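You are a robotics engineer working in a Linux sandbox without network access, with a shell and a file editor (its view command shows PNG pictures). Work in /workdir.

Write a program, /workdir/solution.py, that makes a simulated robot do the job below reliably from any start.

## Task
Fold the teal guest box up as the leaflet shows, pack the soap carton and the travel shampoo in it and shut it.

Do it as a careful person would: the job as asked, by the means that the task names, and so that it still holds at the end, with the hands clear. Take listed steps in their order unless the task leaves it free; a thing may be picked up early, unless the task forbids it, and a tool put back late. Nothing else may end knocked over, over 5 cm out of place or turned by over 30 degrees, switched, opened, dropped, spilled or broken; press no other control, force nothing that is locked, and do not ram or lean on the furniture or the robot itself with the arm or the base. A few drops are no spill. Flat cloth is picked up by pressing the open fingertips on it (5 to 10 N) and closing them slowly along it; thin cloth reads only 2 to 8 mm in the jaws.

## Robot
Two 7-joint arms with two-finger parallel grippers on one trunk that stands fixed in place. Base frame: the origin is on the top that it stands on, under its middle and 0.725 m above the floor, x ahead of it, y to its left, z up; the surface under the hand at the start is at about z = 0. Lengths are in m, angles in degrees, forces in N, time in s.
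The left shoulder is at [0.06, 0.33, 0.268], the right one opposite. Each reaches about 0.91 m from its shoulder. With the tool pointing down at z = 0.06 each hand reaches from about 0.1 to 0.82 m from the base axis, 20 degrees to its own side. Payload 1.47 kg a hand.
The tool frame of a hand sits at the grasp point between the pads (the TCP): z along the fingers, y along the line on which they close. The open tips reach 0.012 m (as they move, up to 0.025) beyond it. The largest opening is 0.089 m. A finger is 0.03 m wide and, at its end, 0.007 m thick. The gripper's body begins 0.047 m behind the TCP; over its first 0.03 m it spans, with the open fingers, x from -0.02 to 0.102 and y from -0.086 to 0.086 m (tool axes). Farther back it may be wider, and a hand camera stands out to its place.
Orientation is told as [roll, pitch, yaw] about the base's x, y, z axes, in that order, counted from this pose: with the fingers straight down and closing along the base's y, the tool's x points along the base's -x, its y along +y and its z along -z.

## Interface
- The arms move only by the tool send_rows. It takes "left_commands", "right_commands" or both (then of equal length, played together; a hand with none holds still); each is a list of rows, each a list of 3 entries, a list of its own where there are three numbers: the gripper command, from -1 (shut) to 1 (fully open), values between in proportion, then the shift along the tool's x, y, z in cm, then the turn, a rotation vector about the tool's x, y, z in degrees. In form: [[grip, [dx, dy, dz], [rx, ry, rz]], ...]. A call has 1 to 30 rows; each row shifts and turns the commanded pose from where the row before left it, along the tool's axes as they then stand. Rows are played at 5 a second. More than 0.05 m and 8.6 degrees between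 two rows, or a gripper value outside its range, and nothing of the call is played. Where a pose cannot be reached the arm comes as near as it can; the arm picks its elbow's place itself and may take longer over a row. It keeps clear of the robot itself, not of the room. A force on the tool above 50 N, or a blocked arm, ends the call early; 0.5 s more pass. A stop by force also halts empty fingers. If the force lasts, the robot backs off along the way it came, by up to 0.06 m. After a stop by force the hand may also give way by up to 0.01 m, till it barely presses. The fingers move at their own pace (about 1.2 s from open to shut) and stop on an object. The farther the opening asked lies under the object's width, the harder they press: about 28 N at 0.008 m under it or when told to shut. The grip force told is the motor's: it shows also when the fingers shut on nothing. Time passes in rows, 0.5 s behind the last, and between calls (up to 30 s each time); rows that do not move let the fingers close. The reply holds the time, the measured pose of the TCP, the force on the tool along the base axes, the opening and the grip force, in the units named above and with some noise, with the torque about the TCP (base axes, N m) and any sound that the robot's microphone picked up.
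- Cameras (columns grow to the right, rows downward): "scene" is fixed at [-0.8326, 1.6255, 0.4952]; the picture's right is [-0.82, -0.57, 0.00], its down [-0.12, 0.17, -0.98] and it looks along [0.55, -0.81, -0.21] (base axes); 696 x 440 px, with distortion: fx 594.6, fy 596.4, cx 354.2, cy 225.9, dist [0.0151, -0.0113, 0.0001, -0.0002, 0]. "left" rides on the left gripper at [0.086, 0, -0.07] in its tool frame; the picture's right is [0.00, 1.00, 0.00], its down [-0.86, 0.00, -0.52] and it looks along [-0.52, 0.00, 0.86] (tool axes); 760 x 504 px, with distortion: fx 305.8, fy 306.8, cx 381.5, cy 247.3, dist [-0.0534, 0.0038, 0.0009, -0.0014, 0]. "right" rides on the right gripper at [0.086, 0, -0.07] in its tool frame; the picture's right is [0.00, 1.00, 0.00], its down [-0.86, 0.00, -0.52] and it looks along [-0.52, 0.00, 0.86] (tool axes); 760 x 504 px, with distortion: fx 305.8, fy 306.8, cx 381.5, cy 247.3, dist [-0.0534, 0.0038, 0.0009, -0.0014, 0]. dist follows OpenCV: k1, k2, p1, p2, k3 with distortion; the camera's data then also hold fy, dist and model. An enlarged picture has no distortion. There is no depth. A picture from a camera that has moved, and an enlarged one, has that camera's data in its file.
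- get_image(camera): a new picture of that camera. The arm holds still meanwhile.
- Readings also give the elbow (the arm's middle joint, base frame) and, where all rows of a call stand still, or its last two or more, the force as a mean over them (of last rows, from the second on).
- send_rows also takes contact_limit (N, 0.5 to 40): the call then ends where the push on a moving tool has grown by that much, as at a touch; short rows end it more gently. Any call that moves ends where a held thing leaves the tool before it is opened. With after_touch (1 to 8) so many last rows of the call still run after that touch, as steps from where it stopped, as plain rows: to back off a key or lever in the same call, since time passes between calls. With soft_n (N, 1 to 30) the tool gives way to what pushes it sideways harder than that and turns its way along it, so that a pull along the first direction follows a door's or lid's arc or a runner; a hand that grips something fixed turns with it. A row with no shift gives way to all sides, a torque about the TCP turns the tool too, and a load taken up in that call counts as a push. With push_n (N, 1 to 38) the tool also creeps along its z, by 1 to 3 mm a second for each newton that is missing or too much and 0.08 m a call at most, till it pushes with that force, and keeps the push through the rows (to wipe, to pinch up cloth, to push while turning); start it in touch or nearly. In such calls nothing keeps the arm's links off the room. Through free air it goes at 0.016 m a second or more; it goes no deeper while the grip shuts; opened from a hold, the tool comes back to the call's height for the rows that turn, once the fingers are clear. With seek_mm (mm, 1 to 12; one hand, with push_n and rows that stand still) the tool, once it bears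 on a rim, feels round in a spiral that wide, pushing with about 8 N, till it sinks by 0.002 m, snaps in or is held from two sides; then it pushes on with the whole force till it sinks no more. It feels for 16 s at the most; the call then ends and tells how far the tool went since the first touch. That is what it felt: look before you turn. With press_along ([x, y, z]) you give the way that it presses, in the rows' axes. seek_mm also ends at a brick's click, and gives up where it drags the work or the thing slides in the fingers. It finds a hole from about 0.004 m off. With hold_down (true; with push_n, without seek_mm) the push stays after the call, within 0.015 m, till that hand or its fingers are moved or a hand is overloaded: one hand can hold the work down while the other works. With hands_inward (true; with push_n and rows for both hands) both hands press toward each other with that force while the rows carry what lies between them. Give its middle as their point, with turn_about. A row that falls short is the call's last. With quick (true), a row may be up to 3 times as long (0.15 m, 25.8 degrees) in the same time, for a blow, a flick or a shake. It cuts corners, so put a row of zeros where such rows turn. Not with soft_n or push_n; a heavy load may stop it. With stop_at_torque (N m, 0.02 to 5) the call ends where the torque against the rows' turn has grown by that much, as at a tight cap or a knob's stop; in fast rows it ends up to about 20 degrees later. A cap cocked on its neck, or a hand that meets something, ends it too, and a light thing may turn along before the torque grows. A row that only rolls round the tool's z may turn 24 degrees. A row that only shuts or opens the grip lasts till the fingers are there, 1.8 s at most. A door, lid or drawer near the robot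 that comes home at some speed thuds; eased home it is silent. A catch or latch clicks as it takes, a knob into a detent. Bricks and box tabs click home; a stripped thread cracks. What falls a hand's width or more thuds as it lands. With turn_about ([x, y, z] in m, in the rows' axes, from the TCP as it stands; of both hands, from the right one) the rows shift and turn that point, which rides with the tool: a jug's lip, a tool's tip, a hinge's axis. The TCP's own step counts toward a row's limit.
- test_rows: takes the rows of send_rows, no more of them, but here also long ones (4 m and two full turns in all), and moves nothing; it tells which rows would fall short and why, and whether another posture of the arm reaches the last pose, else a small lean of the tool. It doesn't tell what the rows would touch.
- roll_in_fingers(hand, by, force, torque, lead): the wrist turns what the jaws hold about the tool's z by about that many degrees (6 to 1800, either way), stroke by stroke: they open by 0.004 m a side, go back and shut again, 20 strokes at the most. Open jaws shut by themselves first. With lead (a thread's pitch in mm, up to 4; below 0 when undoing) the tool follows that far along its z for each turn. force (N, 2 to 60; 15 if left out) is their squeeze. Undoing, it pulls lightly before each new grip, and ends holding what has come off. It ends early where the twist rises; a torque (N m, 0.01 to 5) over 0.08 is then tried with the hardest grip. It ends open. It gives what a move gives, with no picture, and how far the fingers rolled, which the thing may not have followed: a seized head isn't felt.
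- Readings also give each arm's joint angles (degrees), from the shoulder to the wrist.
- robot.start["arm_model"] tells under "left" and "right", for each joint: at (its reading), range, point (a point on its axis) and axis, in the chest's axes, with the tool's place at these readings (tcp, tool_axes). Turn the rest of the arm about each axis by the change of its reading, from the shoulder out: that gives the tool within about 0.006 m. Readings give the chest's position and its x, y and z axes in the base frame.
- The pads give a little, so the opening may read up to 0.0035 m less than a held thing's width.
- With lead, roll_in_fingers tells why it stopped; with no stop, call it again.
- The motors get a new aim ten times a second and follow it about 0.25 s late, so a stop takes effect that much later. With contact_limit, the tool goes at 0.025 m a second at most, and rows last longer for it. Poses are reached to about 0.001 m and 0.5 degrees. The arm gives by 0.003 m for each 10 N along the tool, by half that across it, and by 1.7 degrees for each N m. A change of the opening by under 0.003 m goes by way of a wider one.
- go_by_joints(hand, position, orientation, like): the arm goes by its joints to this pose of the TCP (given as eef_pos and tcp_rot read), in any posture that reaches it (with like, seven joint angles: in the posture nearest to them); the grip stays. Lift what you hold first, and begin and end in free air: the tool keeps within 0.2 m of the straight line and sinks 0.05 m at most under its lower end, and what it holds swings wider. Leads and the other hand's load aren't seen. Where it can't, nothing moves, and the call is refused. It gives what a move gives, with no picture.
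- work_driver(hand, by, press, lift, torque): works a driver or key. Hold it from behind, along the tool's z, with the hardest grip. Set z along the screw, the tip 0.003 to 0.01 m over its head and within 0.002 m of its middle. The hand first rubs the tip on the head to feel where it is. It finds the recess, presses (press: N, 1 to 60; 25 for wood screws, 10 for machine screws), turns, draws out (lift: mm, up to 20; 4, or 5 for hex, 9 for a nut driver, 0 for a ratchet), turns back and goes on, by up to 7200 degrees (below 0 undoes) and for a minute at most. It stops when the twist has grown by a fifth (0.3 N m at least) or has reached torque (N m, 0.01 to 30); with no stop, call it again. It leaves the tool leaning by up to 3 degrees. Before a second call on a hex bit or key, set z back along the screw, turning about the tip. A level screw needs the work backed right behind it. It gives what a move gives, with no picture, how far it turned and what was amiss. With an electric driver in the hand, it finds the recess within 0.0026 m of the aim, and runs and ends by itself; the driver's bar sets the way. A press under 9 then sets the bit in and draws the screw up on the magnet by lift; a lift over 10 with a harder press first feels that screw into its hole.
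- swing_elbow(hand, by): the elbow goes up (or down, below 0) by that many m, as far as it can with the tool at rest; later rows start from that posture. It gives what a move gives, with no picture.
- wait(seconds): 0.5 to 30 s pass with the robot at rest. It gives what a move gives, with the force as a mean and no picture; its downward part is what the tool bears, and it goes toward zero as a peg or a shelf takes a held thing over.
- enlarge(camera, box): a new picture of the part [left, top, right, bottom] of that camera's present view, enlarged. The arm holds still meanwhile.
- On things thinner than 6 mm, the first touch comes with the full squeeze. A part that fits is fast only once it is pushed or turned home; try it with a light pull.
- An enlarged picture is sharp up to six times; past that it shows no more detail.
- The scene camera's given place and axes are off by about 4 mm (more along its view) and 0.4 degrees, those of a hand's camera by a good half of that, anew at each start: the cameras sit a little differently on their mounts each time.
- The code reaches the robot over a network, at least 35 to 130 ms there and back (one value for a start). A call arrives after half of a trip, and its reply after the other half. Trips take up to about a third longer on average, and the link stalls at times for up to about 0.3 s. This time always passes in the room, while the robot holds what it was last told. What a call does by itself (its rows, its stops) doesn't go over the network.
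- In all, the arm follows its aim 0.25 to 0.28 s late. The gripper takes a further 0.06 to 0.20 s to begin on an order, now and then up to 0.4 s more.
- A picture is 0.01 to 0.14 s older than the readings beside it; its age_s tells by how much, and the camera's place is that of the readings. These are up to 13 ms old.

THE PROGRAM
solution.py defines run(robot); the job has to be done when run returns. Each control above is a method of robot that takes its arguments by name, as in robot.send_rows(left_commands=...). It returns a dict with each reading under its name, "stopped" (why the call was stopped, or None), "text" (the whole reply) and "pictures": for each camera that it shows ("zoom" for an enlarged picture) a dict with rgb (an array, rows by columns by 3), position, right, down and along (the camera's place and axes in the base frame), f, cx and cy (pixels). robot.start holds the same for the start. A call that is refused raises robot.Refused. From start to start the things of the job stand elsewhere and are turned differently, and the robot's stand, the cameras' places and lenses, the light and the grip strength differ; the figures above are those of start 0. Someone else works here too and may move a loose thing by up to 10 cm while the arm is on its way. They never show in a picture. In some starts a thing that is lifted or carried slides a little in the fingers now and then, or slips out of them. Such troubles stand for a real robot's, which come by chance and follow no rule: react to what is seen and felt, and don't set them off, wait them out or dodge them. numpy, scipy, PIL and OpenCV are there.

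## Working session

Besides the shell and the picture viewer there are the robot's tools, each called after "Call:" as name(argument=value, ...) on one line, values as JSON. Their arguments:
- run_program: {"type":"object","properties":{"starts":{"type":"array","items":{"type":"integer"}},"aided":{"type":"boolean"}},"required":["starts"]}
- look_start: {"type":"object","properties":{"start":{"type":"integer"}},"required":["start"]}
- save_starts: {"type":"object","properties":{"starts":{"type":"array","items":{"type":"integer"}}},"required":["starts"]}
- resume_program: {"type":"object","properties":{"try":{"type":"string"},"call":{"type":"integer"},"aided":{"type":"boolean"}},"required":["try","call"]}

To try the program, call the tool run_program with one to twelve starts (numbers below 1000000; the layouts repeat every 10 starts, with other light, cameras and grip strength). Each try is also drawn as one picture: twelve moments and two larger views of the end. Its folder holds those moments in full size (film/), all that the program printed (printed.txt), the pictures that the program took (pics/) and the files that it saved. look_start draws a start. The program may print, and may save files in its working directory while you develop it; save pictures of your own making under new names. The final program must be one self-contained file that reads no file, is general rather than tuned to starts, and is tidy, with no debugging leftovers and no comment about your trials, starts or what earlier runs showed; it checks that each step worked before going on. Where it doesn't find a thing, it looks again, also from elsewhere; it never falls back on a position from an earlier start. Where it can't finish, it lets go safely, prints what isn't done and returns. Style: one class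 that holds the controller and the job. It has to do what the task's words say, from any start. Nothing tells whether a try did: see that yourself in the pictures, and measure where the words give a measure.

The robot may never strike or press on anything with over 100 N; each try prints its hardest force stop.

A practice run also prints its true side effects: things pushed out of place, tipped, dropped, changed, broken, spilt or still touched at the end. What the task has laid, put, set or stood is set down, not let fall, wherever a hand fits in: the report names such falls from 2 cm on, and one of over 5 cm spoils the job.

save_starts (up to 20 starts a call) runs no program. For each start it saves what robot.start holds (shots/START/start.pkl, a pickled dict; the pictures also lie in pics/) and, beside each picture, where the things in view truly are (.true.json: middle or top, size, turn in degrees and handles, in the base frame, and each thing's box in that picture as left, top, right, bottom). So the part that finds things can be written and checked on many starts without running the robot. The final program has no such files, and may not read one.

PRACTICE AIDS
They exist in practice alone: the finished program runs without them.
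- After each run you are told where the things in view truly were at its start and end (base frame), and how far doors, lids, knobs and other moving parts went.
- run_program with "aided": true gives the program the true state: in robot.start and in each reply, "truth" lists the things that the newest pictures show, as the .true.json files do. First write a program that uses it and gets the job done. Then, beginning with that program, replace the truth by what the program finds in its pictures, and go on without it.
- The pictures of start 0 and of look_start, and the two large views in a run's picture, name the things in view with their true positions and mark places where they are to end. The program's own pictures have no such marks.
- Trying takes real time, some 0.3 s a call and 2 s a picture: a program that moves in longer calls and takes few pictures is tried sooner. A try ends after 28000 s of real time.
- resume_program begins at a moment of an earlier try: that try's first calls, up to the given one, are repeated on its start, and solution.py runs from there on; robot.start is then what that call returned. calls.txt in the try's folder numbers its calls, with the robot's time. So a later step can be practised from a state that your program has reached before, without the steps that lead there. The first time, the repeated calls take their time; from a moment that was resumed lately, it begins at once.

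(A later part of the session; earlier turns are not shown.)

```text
truly, parts that move: teal guest box left front ear turns from 90 (shut) to 0 (open) degrees: -0 at the start, -55.1 to 170.8 on the way, 89.5 at the end; teal guest box front wall turns from 90 (shut) to 0 (open) degrees: 0 at the start, 0 to 158.3 on the way, 87.3 at the end; teal guest box left outer wall turns from 90 (shut) to 0 (open) degrees: -0 at the start, -0 to 90.5 on the way, 89.5 at the end; teal guest box left wall top turns from 90 (shut) to 0 (open) degrees: -0 at the start, -3.4 to 95 on the way, 87.3 at the end; teal guest box left inner wall turns from 90 (shut) to 0 (open) degrees: 0 at the start, 0 to 99.8 on the way, 92 at the end; teal guest box right front ear turns from 90 (shut) to 0 (open) degrees: -0 at the start, -55.1 to 169.4 on the way, 89.5 at the end; teal guest box left back ear turns from 90 (shut) to 0 (open) degrees: 0 at the start, 0 to 160.3 on the way, 89.5 at the end; teal guest box right outer wall turns from 90 (shut) to 0 (open) degrees: -0 at the start, -0 to 92.5 on the way, 89.5 at the end
[142 235s] touch_down<lever<fold_flap l p=[ 0.287  98] row 3 (left hand): the force on the tool passed its limit at 50 N 
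[300 515s] press_rim<press_home<lock_side l p=[0.2  w=62.2 O=[0 0 2] j=[ 12 -15  34 158  15  36 122]  heard: click, click
[312 542s] stroke_down<roll_side<lock_side r p=[ 0 =6.2 O=[-1 -1 14] j=[-23   5  70 154 -12  24  59]  heard: click, click
Looking again: a finger came down on the shampoo.
The box is folded, packed and shut.

start 303: the program ran to its end; ended at 700 s after 415 calls; force stops 0; side effects: guestbox flap is still touched; picture: runs/044_start303/film.png
truly, at the start (base frame, m): teal guest box middle [0.128, -0.163, 0.001], turned -92.0 degrees; soap carton middle [0.096, 0.171, 0.012], turned 100.0 degrees; teal guest box inside top [0.132, -0.163, 0.002], turned -92.0 degrees; travel shampoo middle [0.166, -0.51, 0.011], turned -158.0 degrees; leaflet middle [0.517, -0.159, 0.133], turned -93.0 degrees; teal guest box left lid wing middle [0.307, -0.066, 0.001], turned to 0.0 degrees (shut 90.0, open 0.0); teal guest box tuck flap middle [0.385, -0.173, 0.001], turned to -0.0 degrees (shut 90.0, open 0.0); teal guest box lid middle [0.301, -0.17, 0.001], turned to -0.0 degrees (shut 90.0, open 0.0); teal guest box left back ear middle [0.218, -0.052, 0.001], turned to 0.0 degrees (shut 90.0, open 0.0); teal guest box back wall middle [0.215, -0.167, 0.001], turned to -0.0 degrees (shut 90.0, open 0.0); teal guest box right lid wing middle [0.299, -0.274, 0.001], turned to 0.0 degrees (shut 90.0, open 0.0)
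truly, at the end (base frame, m): teal guest box middle [0.294, -0.029, 0.001], turned 89.0 degrees; soap carton middle [0.277, -0.407, 0.012], turned 90.0 degrees; teal guest box inside top [0.29, -0.029, 0.002], turned 89.0 degrees; travel shampoo middle [0.166, -0.51, 0.011], turned -158.0 degrees; teal guest box right inner wall middle [0.298, 0.134, 0.043], turned to 13.8 degrees (shut 90.0, open 0.0); teal guest box left inner wall middle [0.291, -0.169, 0.043], turned to 39.9 degrees (shut 90.0, open 0.0); teal guest box left front ear middle [0.331, -0.122, 0.033], turned to 81.0 degrees (shut 90.0, open 0.0); teal guest box left back ear middle [0.23, -0.127, 0.037], turned to 64.5 degrees (shut 90.0, open 0.0); teal guest box right back ear middle [0.235, 0.072, 0.037], turned to 65.3 degrees (shut 90.0, open 0.0); teal guest box right wall top middle [0.298, 0.12, 0.016], turned to 37.7 degrees (shut 90.0, open 0.0); teal guest box right front ear middle [0.335, 0.061, 0.033], turned to 85.7 degrees (shut 90.0, open 0.0); teal guest box left wall top middle [0.291, -0.178, 0.014], turned to 59.9 degrees (shut 90.0, open 0.0); teal guest box left outer wall middle [0.292, -0.148, 0.006], turned to 10.2 degrees (shut 90.0, open 0.0); teal guest box right outer wall middle [0.297, 0.09, 0.007], turned to 12.8 degrees (shut 90.0, open 0.0); teal guest box left lid wing middle [0.134, -0.13, 0.051], turned to 0.2 degrees (shut 90.0, open 0.0); teal guest box front wall middle [0.359, -0.03, 0.029], turned to 78.4 degrees (shut 90.0, open 0.0)
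truly, parts that move: teal guest box left lid wing turns from 90 (shut) to 0 (open) degrees: 0 at the start, 0 to 0.3 on the way, 0.2 at the end; teal guest box tuck flap turns from 90 (shut) to 0 (open) degrees: -0 at the start, -0.6 to -0 on the way, -0.6 at the end; teal guest box lid turns from 90 (shut) to 0 (open) degrees: -0 at the start, -49.3 to 0.3 on the way, -35 at the end; teal guest box left back ear turns from 90 (shut) to 0 (open) degrees: 0 at the start, 0 to 161.7 on the way, 64.5 at the end; teal guest box back wall turns from 90 (shut) to 0 (open) degrees: -0 at the start, -0.4 to 89.1 on the way, 44.8 at the end; teal guest box right lid wing turns from 90 (shut) to 0 (open) degrees: 0 at the start, 0 to 0.4 on the way, 0.2 at the end; teal guest box left inner wall turns from 90 (shut) to 0 (open) degrees: 0 at the start, -1.3 to 117.3 on the way, 39.9 at the end; teal guest box left wall top turns from 90 (shut) to 0 (open) degrees: 0 at the start, -3.8 to 103.2 on the way, 59.9 at the end
[24 34s] travel<pick<move_away r p=[0.113 0.134 0. 4: the arm would meet the other arm; short by 0.008 m and 4.0 degrees)
Looking again: the right arm did not get where it was sent.
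Looking again: the box does not look as it should.
Looking again: the box does not look as it should.
Looking again: the fingers missed the card.
Looking again: the fingers missed the card.
Looking again: the fingers missed the card.
Stopped: the side walls do not lock. Not done: set up and lock the walls; pack the soap and the shampoo; crease the lid's flaps; shut the lid.

start 304: the program ran to its end; ended at 719 s after 499 calls; force stops 4, the hardest at 66 N; side effects: guestbox flap is still touched; picture: runs/044_start304/film.png
truly, at the start (base frame, m): teal guest box middle [0.18, 0.03, 0.001], turned 27.0 degrees; soap carton middle [0.208, 0.438, 0.012], turned -126.0 degrees; teal guest box inside top [0.178, 0.033, 0.002], turned 27.0 degrees; teal guest box right front ear middle [0.32, 0.004, 0.001], turned to -0.0 degrees (shut 90.0, open 0.0); teal guest box right inner wall middle [0.342, 0.111, 0.001], turned to 0.0 degrees (shut 90.0, open 0.0); teal guest box right wall top middle [0.315, 0.098, 0.001], turned to 0.0 degrees (shut 90.0, open 0.0); teal guest box right outer wall middle [0.287, 0.084, 0.001], turned to -0.0 degrees (shut 90.0, open 0.0); leaflet middle [0.454, 0.299, 0.133], turned -80.0 degrees; teal guest box front wall middle [0.219, -0.048, 0.001], turned to 0.0 degrees (shut 90.0, open 0.0); teal guest box right back ear middle [0.243, 0.158, 0.001], turned to 0.0 degrees (shut 90.0, open 0.0)
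truly, at the end (base frame, m): teal guest box middle [0.296, 0.03, 0.001], turned 92.0 degrees; soap carton middle [0.208, 0.438, 0.012], turned -126.0 degrees; teal guest box inside top [0.292, 0.03, 0.002], turned 92.0 degrees; travel shampoo middle [0.285, -0.357, 0.011], turned -100.0 degrees; teal guest box left inner wall middle [0.299, -0.068, 0.077], turned to 24.4 degrees (shut 90.0, open 0.0); teal guest box right inner wall middle [0.291, 0.168, 0.052], turned to 50.3 degrees (shut 90.0, open 0.0); teal guest box left wall top middle [0.3, -0.089, 0.054], turned to 49.1 degrees (shut 90.0, open 0.0); teal guest box right front ear middle [0.339, 0.122, 0.037], turned to 85.4 degrees (shut 90.0, open 0.0); teal guest box right back ear middle [0.231, 0.127, 0.037], turned to 65.2 degrees (shut 90.0, open 0.0); teal guest box right wall top middle [0.291, 0.176, 0.023], turned to 38.4 degrees (shut 90.0, open 0.0); teal guest box left back ear middle [0.238, -0.061, 0.039], turned to 88.7 degrees (shut 90.0, open 0.0); teal guest box left outer wall middle [0.299, -0.075, 0.027], turned to 60.8 degrees (shut 90.0, open 0.0); teal guest box left front ear middle [0.345, -0.058, 0.037], turned to 87.4 degrees (shut 90.0, open 0.0); teal guest box right outer wall middle [0.292, 0.148, 0.011], turned to 20.2 degrees (shut 90.0, open 0.0); teal guest box right lid wing middle [0.133, 0.129, 0.048], turned to 0.2 degrees (shut 90.0, open 0.0); teal guest box front wall middle [0.366, 0.032, 0.027], turned to 65.0 degrees (shut 90.0, open 0.0)
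truly, parts that move: teal guest box right front ear turns from 90 (shut) to 0 (open) degrees: -0 at the start, -7.9 to 169.5 on the way, 85.4 at the end; teal guest box right inner wall turns from 90 (shut) to 0 (open) degrees: 0 at the start, 0 to 118.9 on the way, 50.3 at the end; teal guest box right wall top turns from 90 (shut) to 0 (open) degrees: 0 at the start, -3.6 to 96.8 on the way, 38.4 at the end; teal guest box right outer wall turns from 90 (shut) to 0 (open) degrees: -0 at the start, -0 to 91.6 on the way, 20.2 at the end; teal guest box front wall turns from 90 (shut) to 0 (open) degrees: 0 at the start, -0.1 to 152.7 on the way, 65 at the end; teal guest box right back ear turns from 90 (shut) to 0 (open) degrees: 0 at the start, 0 to 161.7 on the way, 65.2 at the end; teal guest box left front ear turns from 90 (shut) to 0 (open) degrees: -0 at the start, -19.8 to 170.5 on the way, 87.4 at the end; teal guest box left outer wall turns from 90 (shut) to 0 (open) degrees: -0 at the start, -0.1 to 115.3 on the way, 60.8 at the end
Looking again: the left arm finds no way.
Looking again: a finger came down on the shampoo.
Looking again: the right arm finds no way.
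[260 299s] fold_flap<crease_once<step l p=[0.287 0 3] row 4 (right hand): the force on the tool passed its limit at 50 N 
[262 301s] press_on<fold_flap<crease_once r p=[ 0. 6] row 2 (right hand): the force on the tool passed its limit at 50 N 
[263 302s] press_on<fold_flap<crease_once r p=[ 0. 6] row 3 (right hand): the force on the tool passed its limit at 50 N 
Looking again: the box does not look as it should.
Looking again: the box does not look as it should.
[429 596s] pinch<raise_back<lock_walls l p=[0.252  57] row 3 (left hand): the force on the tool passed its limit at 66 N 
Looking again: the box does not look as it should.
Looking again: the fingers missed the card.
Looking again: the fingers missed the card.
Stopped: the side walls do not lock. Not done: set up and lock the walls; pack the soap and the shampoo; crease the lid's flaps; shut the lid.

start 305: the program ran to its end; ended at 724 s after 419 calls; force stops 0; side effects: guestbox flap is still touched; picture: runs/044_start305/film.png
truly, at the start (base frame, m): teal guest box middle [0.153, -0.119, 0.001], turned -97.0 degrees; soap carton middle [0.199, -0.556, 0.012], turned -81.0 degrees; teal guest box inside top [0.157, -0.12, 0.002], turned -97.0 degrees; travel shampoo middle [0.109, 0.173, 0.011], turned 95.0 degrees; teal guest box left lid wing middle [0.341, -0.039, 0.001], turned to 0.0 degrees (shut 90.0, open 0.0); teal guest box tuck flap middle [0.408, -0.153, 0.001], turned to -0.0 degrees (shut 90.0, open 0.0); teal guest box lid middle [0.325, -0.142, 0.001], turned to -0.0 degrees (shut 90.0, open 0.0); teal guest box left back ear middle [0.253, -0.017, 0.001], turned to 0.0 degrees (shut 90.0, open 0.0); teal guest box back wall middle [0.24, -0.131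, 0.001], turned to -0.0 degrees (shut 90.0, open 0.0); teal guest box right lid wing middle [0.314, -0.246, 0.001], turned to 0.0 degrees (shut 90.0, open 0.0); teal guest box left outer wall middle [0.168, 0.0, 0.001], turned to -0.0 degrees (shut 90.0, open 0.0); teal guest box left wall top middle [0.172, 0.031, 0.001], turned to 0.0 degrees (shut 90.0, open 0.0); teal guest box left inner wall middle [0.176, 0.061, 0.001], turned to 0.0 degrees (shut 90.0, open 0.0); teal guest box right back ear middle [0.223, -0.244, 0.001], turned to 0.0 degrees (shut 90.0, open 0.0); teal guest box left front ear middle [0.082, 0.005, 0.001], turned to -0.0 degrees (shut 90.0, open 0.0); teal guest box right outer wall middle [0.137, -0.238, 0.001], turned to -0.0 degrees (shut 90.0, open 0.0)
truly, at the end (base frame, m): teal guest box middle [0.296, -0.033, 0.001], turned 87.0 degrees; soap carton middle [0.199, -0.556, 0.012], turned -81.0 degrees; teal guest box inside top [0.292, -0.033, 0.002], turned 87.0 degrees; travel shampoo middle [0.29, -0.345, 0.011], turned 90.0 degrees; teal guest box right inner wall middle [0.304, 0.117, 0.057], turned to 13.3 degrees (shut 90.0, open 0.0); teal guest box left inner wall middle [0.288, -0.169, 0.055], turned to 40.7 degrees (shut 90.0, open 0.0); teal guest box left front ear middle [0.328, -0.126, 0.032], turned to 85.2 degrees (shut 90.0, open 0.0); teal guest box left back ear middle [0.227, -0.131, 0.036], turned to 59.1 degrees (shut 90.0, open 0.0); teal guest box right wall top middle [0.304, 0.111, 0.026], turned to 44.7 degrees (shut 90.0, open 0.0); teal guest box left wall top middle [0.288, -0.178, 0.026], turned to 46.6 degrees (shut 90.0, open 0.0); teal guest box right back ear middle [0.24, 0.061, 0.039],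 turned to 83.5 degrees (shut 90.0, open 0.0); teal guest box left outer wall middle [0.289, -0.151, 0.012], turned to 22.7 degrees (shut 90.0, open 0.0); teal guest box right front ear middle [0.338, 0.054, 0.032], turned to 86.5 degrees (shut 90.0, open 0.0); teal guest box right outer wall middle [0.303, 0.084, 0.013], turned to 23.4 degrees (shut 90.0, open 0.0); teal guest box front wall middle [0.359, -0.037, 0.029], turned to 81.2 degrees (shut 90.0, open 0.0); teal guest box right lid wing middle [0.142, 0.08, 0.045], turned to 0.3 degrees (shut 90.0, open 0.0)
truly, parts that move: teal guest box left lid wing turns from 90 (shut) to 0 (open) degrees: 0 at the start, 0 to 0.4 on the way, 0.2 at the end; teal guest box tuck flap turns from 90 (shut) to 0 (open) degrees: -0 at the start, -1 to -0 on the way, -1 at the end; teal guest box lid turns from 90 (shut) to 0 (open) degrees: -0 at the start, -54.8 to 0.3 on the way, -39.9 at the end; teal guest box left back ear turns from 90 (shut) to 0 (open) degrees: 0 at the start, 0 to 162.8 on the way, 59.1 at the end; teal guest box back wall turns from 90 (shut) to 0 (open) degrees: -0 at the start, -0.6 to 89 on the way, 43.6 at the end; teal guest box right lid wing turns from 90 (shut) to 0 (open) degrees: 0 at the start, 0 to 0.6 on the way, 0.3 at the end; teal guest box left outer wall turns from 90 (shut) to 0 (open) degrees: -0 at the start, -0 to 91.9 on the way, 22.7 at the end; teal guest box left wall top turns from 90 (shut) to 0 (open) degrees: 0 at the start, -3.5 to 98.8 on the way, 46.6 at the end
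[23 33s] travel<pick<move_away r p=[0.118 0.141 0. 5: the arm would meet the other arm; short by 0.015 m and 7.0 degrees)
Looking again: the right arm did not get where it was sent.
Looking again: the box does not look as it should.
Looking again: the box does not look as it should.
Looking again: the fingers missed the card.
Looking again: the fingers missed the card.
Looking again: the fingers missed the card.
Stopped: the side walls do not lock. Not done: set up and lock the walls; pack the soap and the shampoo; crease the lid's flaps; shut the lid.

start 306: the program ran to its end; ended at 723 s after 439 calls; force stops 0; side effects: none; picture: runs/044_start306/film.png
truly, at the start (base frame, m): teal guest box middle [0.191, -0.068, 0.001], turned 137.0 degrees; soap carton middle [0.174, 0.212, 0.012], turned 38.0 degrees; teal guest box inside top [0.188, -0.071, 0.002], turned 137.0 degrees; travel shampoo middle [0.064, -0.527, 0.011], turned 125.0 degrees; leaflet middle [0.515, -0.14, 0.133], turned -94.0 degrees; teal guest box left front ear middle [0.333, -0.082, 0.001], turned to -0.0 degrees (shut 90.0, open 0.0); teal guest box left wall top middle [0.302, -0.171, 0.001], turned to 0.0 degrees (shut 90.0, open 0.0); teal guest box left outer wall middle [0.279, -0.15, 0.001], turned to -0.0 degrees (shut 90.0, open 0.0); teal guest box left inner wall middle [0.325, -0.192, 0.001], turned to 0.0 degrees (shut 90.0, open 0.0); teal guest box front wall middle [0.25, -0.004, 0.001], turned to 0.0 degrees (shut 90.0, open 0.0); teal guest box left back ear middle [0.216, -0.209, 0.001], turned to 0.0 degrees (shut 90.0, open 0.0); teal guest box right front ear middle [0.165, 0.072, 0.001], turned to -0.0 degrees (shut 90.0, open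 0.0); teal guest box back wall middle [0.131, -0.133, 0.001], turned to -0.0 degrees (shut 90.0, open 0.0); teal guest box right outer wall middle [0.102, 0.013, 0.001], turned to -0.0 degrees (shut 90.0, open 0.0); teal guest box left lid wing middle [0.148, -0.268, 0.001], turned to 0.0 degrees (shut 90.0, open 0.0); teal guest box right wall top middle [0.079, 0.034, 0.001], turned to 0.0 degrees (shut 90.0, open 0.0)
truly, at the end (base frame, m): teal guest box middle [0.272, -0.119, 0.001], turned 5.0 degrees; teal guest box lid middle [0.272, -0.115, 0.057], turned to 94.4 degrees (shut 90.0, open 0.0); teal guest box back wall middle [0.267, -0.059, 0.03], turned to 87.6 degrees (shut 90.0, open 0.0); teal guest box front wall middle [0.277, -0.178, 0.03], turned to 87.7 degrees (shut 90.0, open 0.0); teal guest box tuck flap middle [0.277, -0.174, 0.029], turned to 84.8 degrees (shut 90.0, open 0.0); teal guest box left wall top middle [0.184, -0.126, 0.059], turned to 87.4 degrees (shut 90.0, open 0.0); teal guest box right wall top middle [0.361, -0.112, 0.059], turned to 89.0 degrees (shut 90.0, open 0.0); teal guest box right back ear middle [0.358, -0.078, 0.03], turned to 89.5 degrees (shut 90.0, open 0.0); teal guest box left lid wing middle [0.19, -0.123, 0.035], turned to 90.5 degrees (shut 90.0, open 0.0); teal guest box right lid wing middle [0.354, -0.11, 0.035], turned to 90.7 degrees (shut 90.0, open 0.0); teal guest box left inner wall middle [0.187, -0.126, 0.031], turned to 91.9 degrees (shut 90.0, open 0.0); teal guest box right inner wall middle [0.358, -0.112, 0.031], turned to 90.3 degrees (shut 90.0, open 0.0); teal guest box left outer wall middle [0.181, -0.126, 0.03], turned to 89.5 degrees (shut 90.0, open 0.0); teal guest box right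 outer wall middle [0.363, -0.112, 0.03], turned to 89.5 degrees (shut 90.0, open 0.0); leaflet middle [0.515, -0.14, 0.133], turned -94.0 degrees
truly, parts that move: teal guest box left front ear turns from 90 (shut) to 0 (open) degrees: -0 at the start, -63.9 to 171.1 on the way, 89.5 at the end; teal guest box left wall top turns from 90 (shut) to 0 (open) degrees: 0 at the start, -3.5 to 98.1 on the way, 87.4 at the end; teal guest box left outer wall turns from 90 (shut) to 0 (open) degrees: -0 at the start, -0.1 to 90.4 on the way, 89.5 at the end; teal guest box left inner wall turns from 90 (shut) to 0 (open) degrees: 0 at the start, -0.3 to 108.1 on the way, 91.9 at the end; teal guest box front wall turns from 90 (shut) to 0 (open) degrees: 0 at the start, 0 to 160.7 on the way, 87.7 at the end; teal guest box left back ear turns from 90 (shut) to 0 (open) degrees: 0 at the start, 0 to 162.3 on the way, 89.5 at the end; teal guest box right front ear turns from 90 (shut) to 0 (open) degrees: -0 at the start, -63.9 to 164.7 on the way, 89.5 at the end; teal guest box back wall turns from 90 (shut) to 0 (open) degrees: -0 at the start, -0.1 to 89 on the way, 87.6 at the end
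[268 454s] press_rim<press_home<lock_side r p=[ 0. 1.3, 18.7] w=61.3 j=[ 20 -16  25 159  12  35 126]  heard: click, click
[281 482s] stroke_down<roll_side<lock_side l p=[0. , 1.8, 9.9] w=6.4 j=[-15   6  63 153 -13  25  58]  heard: click, click
Looking again: a finger came down on the shampoo.
The box is folded, packed and shut.

start 307: the program ran to its end; ended at 609 s after 355 calls; force stops 0; side effects: none; picture: runs/044_start307/film.png
truly, at the start (base frame, m): teal guest box middle [0.161, -0.031, 0.001], turned 97.0 degrees; soap carton middle [0.205, -0.251, 0.014], turned 101.0 degrees; teal guest box inside top [0.157, -0.031, 0.002], turned 97.0 degrees; travel shampoo middle [0.242, 0.413, 0.011], turned 156.0 degrees; teal guest box left front ear middle [0.26, -0.134, 0.001], turned to -0.0 degrees (shut 90.0, open 0.0); teal guest box front wall middle [0.248, -0.021, 0.001], turned to 0.0 degrees (shut 90.0, open 0.0); teal guest box left outer wall middle [0.175, -0.15, 0.001], turned to 0.0 degrees (shut 90.0, open 0.0); teal guest box left wall top middle [0.178, -0.181, 0.001], turned to -0.0 degrees (shut 90.0, open 0.0); teal guest box left inner wall middle [0.182, -0.212, 0.001], turned to -0.0 degrees (shut 90.0, open 0.0); teal guest box right front ear middle [0.233, 0.093, 0.001], turned to -0.0 degrees (shut 90.0, open 0.0); teal guest box left back ear middle [0.089, -0.154, 0.001], turned to -0.0 degrees (shut 90.0, open 0.0); teal guest box right outer wall middle [0.147, 0.088, 0.001], turned to -0.0 degrees (shut 90.0, open 0.0)
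truly, at the end (base frame, m): teal guest box middle [0.298, 0.001, 0.001], turned 90.0 degrees; soap carton middle [0.29, -0.36, 0.012], turned 90.0 degrees; teal guest box inside top [0.294, 0.001, 0.002], turned 90.0 degrees; travel shampoo middle [0.242, 0.413, 0.011], turned 156.0 degrees; teal guest box left inner wall middle [0.299, -0.149, 0.058], turned to 12.6 degrees (shut 90.0, open 0.0); teal guest box right inner wall middle [0.297, 0.143, 0.048], turned to 52.9 degrees (shut 90.0, open 0.0); teal guest box left wall top middle [0.299, -0.143, 0.027], turned to 43.8 degrees (shut 90.0, open 0.0); teal guest box right back ear middle [0.234, 0.1, 0.037], turned to 65.5 degrees (shut 90.0, open 0.0); teal guest box left back ear middle [0.237, -0.09, 0.039], turned to 83.9 degrees (shut 90.0, open 0.0); teal guest box right front ear middle [0.335, 0.093, 0.033], turned to 83.8 degrees (shut 90.0, open 0.0); teal guest box left front ear middle [0.336, -0.089, 0.033], turned to 85.6 degrees (shut 90.0, open 0.0); teal guest box right wall top middle [0.297, 0.149, 0.019], turned to 37.0 degrees (shut 90.0, open 0.0); teal guest box left outer wall middle [0.298, -0.116, 0.013], turned to 24.5 degrees (shut 90.0, open 0.0); teal guest box right outer wall middle [0.297, 0.12, 0.009], turned to 15.5 degrees (shut 90.0, open 0.0); teal guest box right lid wing middle [0.137, 0.104, 0.045], turned to 0.3 degrees (shut 90.0, open 0.0); teal guest box left lid wing middle [0.138, -0.104, 0.045], turned to 0.2 degrees (shut 90.0, open 0.0)
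truly, parts that move: teal guest box left front ear turns from 90 (shut) to 0 (open) degrees: -0 at the start, -41.2 to 170.1 on the way, 85.6 at the end; teal guest box front wall turns from 90 (shut) to 0 (open) degrees: 0 at the start, 0 to 154.7 on the way, 79.4 at the end; teal guest box left outer wall turns from 90 (shut) to 0 (open) degrees: 0 at the start, -0.1 to 91.5 on the way, 24.5 at the end; teal guest box left wall top turns from 90 (shut) to 0 (open) degrees: -0 at the start, -3.6 to 100.2 on the way, 43.8 at the end; teal guest box left inner wall turns from 90 (shut) to 0 (open) degrees: -0 at the start, -0.7 to 79.1 on the way, 12.6 at the end; teal guest box right front ear turns from 90 (shut) to 0 (open) degrees: -0 at the start, -41.2 to 166.7 on the way, 83.8 at the end; teal guest box left back ear turns from 90 (shut) to 0 (open) degrees: -0 at the start, -0 to 162.2 on the way, 83.9 at the end; teal guest box right outer wall turns from 90 (shut) to 0 (open) degrees: -0 at the start, -0 to 91.1 on the way, 15.5 at the end
Looking again: the box does not look as it should.
Looking again: the box does not look as it should.
Looking again: the fingers missed the card.
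Looking again: the fingers missed the card.
Looking again: the fingers missed the card.
Stopped: the side walls do not lock. Not done: set up and lock the walls; pack the soap and the shampoo; crease the lid's flaps; shut the lid.

start 308: the program ran to its end; ended at 709 s after 426 calls; force stops 1, the hardest at 55 N; side effects: guestbox flap is still touched; picture: runs/044_start308/film.png
truly, at the start (base frame, m): teal guest box middle [0.112, -0.145, 0.001], turned -95.0 degrees; soap carton middle [0.235, 0.243, 0.012], turned -8.0 degrees; teal guest box inside top [0.116, -0.146, 0.002], turned -95.0 degrees; travel shampoo middle [0.197, -0.367, 0.011], turned 52.0 degrees; leaflet middle [0.514, -0.021, 0.133], turned -83.0 degrees; teal guest box left lid wing middle [0.296, -0.057, 0.001], turned to 0.0 degrees (shut 90.0, open 0.0); teal guest box tuck flap middle [0.368, -0.169, 0.001], turned to -0.0 degrees (shut 90.0, open 0.0); teal guest box lid middle [0.285, -0.161, 0.001], turned to -0.0 degrees (shut 90.0, open 0.0); teal guest box left back ear middle [0.208, -0.039, 0.001], turned to 0.0 degrees (shut 90.0, open 0.0); teal guest box back wall middle [0.199, -0.153, 0.001], turned to -0.0 degrees (shut 90.0, open 0.0); teal guest box right lid wing middle [0.277, -0.265, 0.001], turned to 0.0 degrees (shut 90.0, open 0.0); teal guest box left wall top middle [0.125, 0.006, 0.001], turned to 0.0 degrees (shut 90.0, open 0.0); teal guest box left outer wall middle [0.123, -0.026, 0.001], turned to -0.0 degrees (shut 90.0, open 0.0); teal guest box left inner wall middle [0.128, 0.036, 0.001], turned to 0.0 degrees (shut 90.0, open 0.0); teal guest box right back ear middle [0.187, -0.267, 0.001], turned to 0.0 degrees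 (shut 90.0, open 0.0)
truly, at the end (base frame, m): teal guest box middle [0.298, -0.04, 0.001], turned 84.0 degrees; soap carton middle [0.289, 0.346, 0.012], turned 90.0 degrees; teal guest box inside top [0.294, -0.039, 0.002], turned 84.0 degrees; travel shampoo middle [0.196, -0.367, 0.011], turned 53.0 degrees; teal guest box right inner wall middle [0.313, 0.11, 0.057], turned to 17.6 degrees (shut 90.0, open 0.0); teal guest box left inner wall middle [0.284, -0.168, 0.049], turned to 61.6 degrees (shut 90.0, open 0.0); teal guest box left front ear middle [0.325, -0.133, 0.032], turned to 86.1 degrees (shut 90.0, open 0.0); teal guest box left back ear middle [0.221, -0.135, 0.035], turned to 56.5 degrees (shut 90.0, open 0.0); teal guest box right wall top middle [0.313, 0.105, 0.027], turned to 40.9 degrees (shut 90.0, open 0.0); teal guest box left wall top middle [0.282, -0.185, 0.025], turned to 45.0 degrees (shut 90.0, open 0.0); teal guest box right back ear middle [0.244, 0.058, 0.038], turned to 83.2 degrees (shut 90.0, open 0.0); teal guest box left outer wall middle [0.285, -0.157, 0.012], turned to 21.3 degrees (shut 90.0, open 0.0); teal guest box right front ear middle [0.344, 0.046, 0.032], turned to 86.7 degrees (shut 90.0, open 0.0); teal guest box right outer wall middle [0.31, 0.077, 0.013], turned to 23.4 degrees (shut 90.0, open 0.0); teal guest box front wall middle [0.36, -0.046, 0.03], turned to 81.5 degrees (shut 90.0, open 0.0); teal guest box right lid wing middle [0.147, 0.081, 0.043], turned to 0.3 degrees (shut 90.0, open 0.0)
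truly, parts that move: teal guest box left lid wing turns from 90 (shut) to 0 (open) degrees: 0 at the start, 0 to 0.4 on the way, 0.2 at the end; teal guest box tuck flap turns from 90 (shut) to 0 (open) degrees: -0 at the start, -1.4 to -0 on the way, -0.9 at the end; teal guest box lid turns from 90 (shut) to 0 (open) degrees: -0 at the start, -40.7 to 0.2 on the way, -34.5 at the end; teal guest box left back ear turns from 90 (shut) to 0 (open) degrees: 0 at the start, 0 to 161.3 on the way, 56.5 at the end; teal guest box back wall turns from 90 (shut) to 0 (open) degrees: -0 at the start, -0.3 to 84 on the way, 39.7 at the end; teal guest box right lid wing turns from 90 (shut) to 0 (open) degrees: 0 at the start, 0 to 0.5 on the way, 0.3 at the end; teal guest box left wall top turns from 90 (shut) to 0 (open) degrees: 0 at the start, -3.4 to 93.3 on the way, 45 at the end; teal guest box left outer wall turns from 90 (shut) to 0 (open) degrees: -0 at the start, -0 to 90.9 on the way, 21.3 at the end
Looking again: the box does not look as it should.
Looking again: the box is not where it was.
[378 622s] pinch<raise_back<lock_walls r p=[ 0.254 7] row 3 (right hand): the force on the tool passed its limit at 55 N 
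Looking again: the fingers missed the card.
Looking again: the fingers missed the card.
Looking again: the fingers missed the card.
Stopped: the side walls do not lock. Not done: set up and lock the walls; pack the soap and the shampoo; crease the lid's flaps; shut the lid.

start 309: the program ran to its end; ended at 711 s after 413 calls; force stops 0; side effects: none; picture: runs/044_start309/film.png
truly, at the start (base frame, m): teal guest box middle [0.213, 0.253, 0.001], turned 62.0 degrees; soap carton middle [0.031, -0.117, 0.012], turned -87.0 degrees; teal guest box inside top [0.21, 0.255, 0.002], turned 62.0 degrees; travel shampoo middle [0.007, 0.611, 0.011], turned 127.0 degrees; teal guest box left front ear middle [0.235, 0.112, 0.001], turned to -0.0 degrees (shut 90.0, open 0.0); teal guest box front wall middle [0.29, 0.212, 0.001], turned to 0.0 degrees (shut 90.0, open 0.0); teal guest box right front ear middle [0.343, 0.313, 0.001], turned to -0.0 degrees (shut 90.0, open 0.0); teal guest box left outer wall middle [0.157, 0.148, 0.001], turned to -0.0 degrees (shut 90.0, open 0.0); teal guest box left wall top middle [0.142, 0.12, 0.001], turned to 0.0 degrees (shut 90.0, open 0.0); teal guest box left inner wall middle [0.127, 0.093, 0.001], turned to 0.0 degrees (shut 90.0, open 0.0); teal guest box right outer wall middle [0.27, 0.359, 0.001], turned to -0.0 degrees (shut 90.0, open 0.0); teal guest box right lid wing middle [0.108, 0.428, 0.001], turned to 0.0 degrees (shut 90.0, open 0.0)
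truly, at the end (base frame, m): teal guest box middle [0.269, 0.114, 0.001], turned 176.0 degrees; teal guest box lid middle [0.269, 0.108, 0.057], turned to 96.2 degrees (shut 90.0, open 0.0); teal guest box back wall middle [0.265, 0.053, 0.03], turned to 85.9 degrees (shut 90.0, open 0.0); teal guest box front wall middle [0.273, 0.172, 0.03], turned to 88.9 degrees (shut 90.0, open 0.0); teal guest box tuck flap middle [0.273, 0.168, 0.029], turned to 82.9 degrees (shut 90.0, open 0.0); teal guest box left wall top middle [0.358, 0.108, 0.059], turned to 86.4 degrees (shut 90.0, open 0.0); teal guest box right wall top middle [0.181, 0.119, 0.059], turned to 87.3 degrees (shut 90.0, open 0.0); teal guest box left back ear middle [0.356, 0.073, 0.03], turned to 89.5 degrees (shut 90.0, open 0.0); teal guest box right back ear middle [0.179, 0.085, 0.03], turned to 89.5 degrees (shut 90.0, open 0.0); teal guest box left lid wing middle [0.351, 0.104, 0.035], turned to 90.9 degrees (shut 90.0, open 0.0); teal guest box left inner wall middle [0.355, 0.108, 0.031], turned to 92.8 degrees (shut 90.0, open 0.0); teal guest box right inner wall middle [0.184, 0.119, 0.031], turned to 91.9 degrees (shut 90.0, open 0.0); teal guest box left outer wall middle [0.36, 0.107, 0.03], turned to 89.5 degrees (shut 90.0, open 0.0); teal guest box right outer wall middle [0.179, 0.12, 0.03], turned to 89.5 degrees (shut 90.0, open 0.0)
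truly, parts that move: teal guest box left front ear turns from 90 (shut) to 0 (open) degrees: -0 at the start, -52.8 to 169.5 on the way, 89.5 at the end; teal guest box front wall turns from 90 (shut) to 0 (open) degrees: 0 at the start, 0 to 156.9 on the way, 88.9 at the end; teal guest box right front ear turns from 90 (shut) to 0 (open) degrees: -0 at the start, -52.8 to 168.5 on the way, 89.5 at the end; teal guest box left outer wall turns from 90 (shut) to 0 (open) degrees: -0 at the start, -0 to 90.6 on the way, 89.5 at the end; teal guest box left wall top turns from 90 (shut) to 0 (open) degrees: 0 at the start, -3.3 to 92.5 on the way, 86.4 at the end; teal guest box left inner wall turns from 90 (shut) to 0 (open) degrees: 0 at the start, 0 to 105.8 on the way, 92.8 at the end; teal guest box right outer wall turns from 90 (shut) to 0 (open) degrees: -0 at the start, -0.1 to 91.3 on the way, 89.5 at the end; teal guest box right lid wing turns from 90 (shut) to 0 (open) degrees: 0 at the start, -1.4 to 172 on the way, 89.1 at the end
[279 475s] press_rim<press_home<lock_side l p=[0.2 2.4, 14.6] w=61.9 j=[ 16 -15  29 158  13  36 123]  heard: click, click
[291 500s] stroke_down<roll_side<lock_side r p=[ 0 =6.5 O=[-3  0 13] j=[-21   7  67 153 -16  25  62]  heard: click, click
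The box is folded, packed and shut.

start 319: the program ran to its end; ended at 735 s after 426 calls; force stops 0; side effects: none; picture: runs/044_start319/film.png
truly, at the start (base frame, m): teal guest box middle [0.213, 0.253, 0.001], turned 62.0 degrees; soap carton middle [0.031, -0.117, 0.012], turned -87.0 degrees; teal guest box inside top [0.21, 0.255, 0.002], turned 62.0 degrees; travel shampoo middle [0.007, 0.611, 0.011], turned 127.0 degrees; teal guest box left front ear middle [0.235, 0.112, 0.001], turned to -0.0 degrees (shut 90.0, open 0.0); teal guest box front wall middle [0.29, 0.212, 0.001], turned to 0.0 degrees (shut 90.0, open 0.0); teal guest box left outer wall middle [0.157, 0.148, 0.001], turned to -0.0 degrees (shut 90.0, open 0.0); teal guest box right front ear middle [0.343, 0.313, 0.001], turned to -0.0 degrees (shut 90.0, open 0.0); teal guest box left wall top middle [0.142, 0.12, 0.001], turned to 0.0 degrees (shut 90.0, open 0.0); teal guest box left inner wall middle [0.127, 0.093, 0.001], turned to 0.0 degrees (shut 90.0, open 0.0); teal guest box right lid wing middle [0.108, 0.428, 0.001], turned to 0.0 degrees (shut 90.0, open 0.0); teal guest box right back ear middle [0.192, 0.395, 0.001], turned to 0.0 degrees (shut 90.0, open 0.0); teal guest box right inner wall middle [0.299, 0.414, 0.001], turned to 0.0 degrees (shut 90.0, open 0.0); teal guest box right outer wall middle [0.27, 0.359, 0.001], turned to -0.0 degrees (shut 90.0, open 0.0)
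truly, at the end (base frame, m): teal guest box middle [0.267, 0.116, 0.001], turned 176.0 degrees; teal guest box lid middle [0.267, 0.111, 0.057], turned to 95.7 degrees (shut 90.0, open 0.0); teal guest box back wall middle [0.263, 0.056, 0.03], turned to 86.4 degrees (shut 90.0, open 0.0); teal guest box front wall middle [0.272, 0.174, 0.03], turned to 89.5 degrees (shut 90.0, open 0.0); teal guest box tuck flap middle [0.271, 0.17, 0.029], turned to 83.5 degrees (shut 90.0, open 0.0); teal guest box left wall top middle [0.356, 0.11, 0.059], turned to 87.6 degrees (shut 90.0, open 0.0); teal guest box right wall top middle [0.179, 0.122, 0.059], turned to 87.2 degrees (shut 90.0, open 0.0); teal guest box left back ear middle [0.353, 0.075, 0.03], turned to 89.5 degrees (shut 90.0, open 0.0); teal guest box left lid wing middle [0.349, 0.107, 0.035], turned to 91.4 degrees (shut 90.0, open 0.0); teal guest box left inner wall middle [0.353, 0.11, 0.031], turned to 91.7 degrees (shut 90.0, open 0.0); teal guest box right inner wall middle [0.182, 0.122, 0.031], turned to 92.1 degrees (shut 90.0, open 0.0); teal guest box left outer wall middle [0.358, 0.109, 0.03], turned to 89.5 degrees (shut 90.0, open 0.0); teal guest box right outer wall middle [0.177, 0.122, 0.03], turned to 89.5 degrees (shut 90.0, open 0.0)
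truly, parts that move: teal guest box left front ear turns from 90 (shut) to 0 (open) degrees: -0 at the start, -50.6 to 169.7 on the way, 89.5 at the end; teal guest box front wall turns from 90 (shut) to 0 (open) degrees: 0 at the start, 0 to 156.5 on the way, 89.5 at the end; teal guest box left outer wall turns from 90 (shut) to 0 (open) degrees: -0 at the start, -0.1 to 91.2 on the way, 89.5 at the end; teal guest box right front ear turns from 90 (shut) to 0 (open) degrees: -0 at the start, -50.6 to 169.8 on the way, 89.5 at the end; teal guest box left wall top turns from 90 (shut) to 0 (open) degrees: 0 at the start, -3.5 to 101.2 on the way, 87.6 at the end; teal guest box left inner wall turns from 90 (shut) to 0 (open) degrees: 0 at the start, -2 to 104 on the way, 91.7 at the end; teal guest box right lid wing turns from 90 (shut) to 0 (open) degrees: 0 at the start, -1.3 to 172 on the way, 90 at the end; teal guest box right back ear turns from 90 (shut) to 0 (open) degrees: 0 at the start, 0 to 163.1 on the way, 89.5 at the end
[289 492s] press_rim<press_home<lock_side l p=[0.2 3.2, 15.3] w=62.1 j=[ 19 -14  27 158  12  35 125]  heard: click, click
[301 519s] stroke_down<roll_side<lock_side r p=[ 0 =6.5 O=[-2  1 14] j=[-22   6  69 153 -15  25  60]  heard: click, click
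The box is folded, packed and shut.

start 329: the program ran to its end; ended at 718 s after 412 calls; force stops 0; side effects: none; picture: runs/044_start329/film.png
truly, at the start (base frame, m): teal guest box middle [0.213, 0.253, 0.001], turned 62.0 degrees; soap carton middle [0.031, -0.117, 0.012], turned -87.0 degrees; teal guest box inside top [0.21, 0.255, 0.002], turned 62.0 degrees; travel shampoo middle [0.007, 0.611, 0.011], turned 127.0 degrees; teal guest box left front ear middle [0.235, 0.112, 0.001], turned to -0.0 degrees (shut 90.0, open 0.0); teal guest box front wall middle [0.29, 0.212, 0.001], turned to 0.0 degrees (shut 90.0, open 0.0); teal guest box left outer wall middle [0.157, 0.148, 0.001], turned to -0.0 degrees (shut 90.0, open 0.0); teal guest box right front ear middle [0.343, 0.313, 0.001], turned to -0.0 degrees (shut 90.0, open 0.0); teal guest box left wall top middle [0.142, 0.12, 0.001], turned to 0.0 degrees (shut 90.0, open 0.0); teal guest box left inner wall middle [0.127, 0.093, 0.001], turned to 0.0 degrees (shut 90.0, open 0.0); teal guest box right lid wing middle [0.107, 0.428, 0.001], turned to 0.0 degrees (shut 90.0, open 0.0); teal guest box right outer wall middle [0.27, 0.359, 0.001], turned to -0.0 degrees (shut 90.0, open 0.0)
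truly, at the end (base frame, m): teal guest box middle [0.268, 0.111, 0.001], turned 176.0 degrees; teal guest box lid middle [0.268, 0.104, 0.057], turned to 97.9 degrees (shut 90.0, open 0.0); teal guest box back wall middle [0.264, 0.05, 0.03], turned to 84.2 degrees (shut 90.0, open 0.0); teal guest box front wall middle [0.273, 0.17, 0.03], turned to 89.2 degrees (shut 90.0, open 0.0); teal guest box tuck flap middle [0.272, 0.165, 0.029], turned to 81.0 degrees (shut 90.0, open 0.0); teal guest box right wall top middle [0.18, 0.118, 0.059], turned to 87.7 degrees (shut 90.0, open 0.0); teal guest box left wall top middle [0.357, 0.105, 0.059], turned to 87.6 degrees (shut 90.0, open 0.0); teal guest box right back ear middle [0.177, 0.083, 0.031], turned to 89.5 degrees (shut 90.0, open 0.0); teal guest box left back ear middle [0.354, 0.069, 0.031], turned to 89.5 degrees (shut 90.0, open 0.0); teal guest box left lid wing middle [0.35, 0.1, 0.035], turned to 90.3 degrees (shut 90.0, open 0.0); teal guest box right inner wall middle [0.183, 0.118, 0.031], turned to 91.6 degrees (shut 90.0, open 0.0); teal guest box left inner wall middle [0.354, 0.105, 0.031], turned to 91.7 degrees (shut 90.0, open 0.0); teal guest box right outer wall middle [0.177, 0.118, 0.03], turned to 89.5 degrees (shut 90.0, open 0.0); teal guest box left outer wall middle [0.359, 0.105, 0.03], turned to 89.5 degrees (shut 90.0, open 0.0)
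truly, parts that move: teal guest box left front ear turns from 90 (shut) to 0 (open) degrees: -0 at the start, -61.8 to 167.9 on the way, 89.5 at the end; teal guest box front wall turns from 90 (shut) to 0 (open) degrees: 0 at the start, 0 to 160.2 on the way, 89.2 at the end; teal guest box left outer wall turns from 90 (shut) to 0 (open) degrees: -0 at the start, -0.1 to 91.3 on the way, 89.5 at the end; teal guest box right front ear turns from 90 (shut) to 0 (open) degrees: -0 at the start, -61.8 to 165.8 on the way, 89.5 at the end; teal guest box left wall top turns from 90 (shut) to 0 (open) degrees: 0 at the start, -3.7 to 98.4 on the way, 87.6 at the end; teal guest box left inner wall turns from 90 (shut) to 0 (open) degrees: 0 at the start, 0 to 102.6 on the way, 91.7 at the end; teal guest box right lid wing turns from 90 (shut) to 0 (open) degrees: 0 at the start, -1.4 to 172 on the way, 89 at the end; teal guest box right outer wall turns from 90 (shut) to 0 (open) degrees: -0 at the start, -0.1 to 92.1 on the way, 89.5 at the end
[280 481s] press_rim<press_home<lock_side l p=[0.2 2.4, 14.8] w=61.5 j=[ 10 -15  36 158  16  36 120]  heard: click, click
[291 506s] stroke_down<roll_side<lock_side r p=[ 0 =6.6 O=[-1  1 13] j=[-22   6  70 154 -13  25  62]  heard: click, click
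The box is folded, packed and shut.
```

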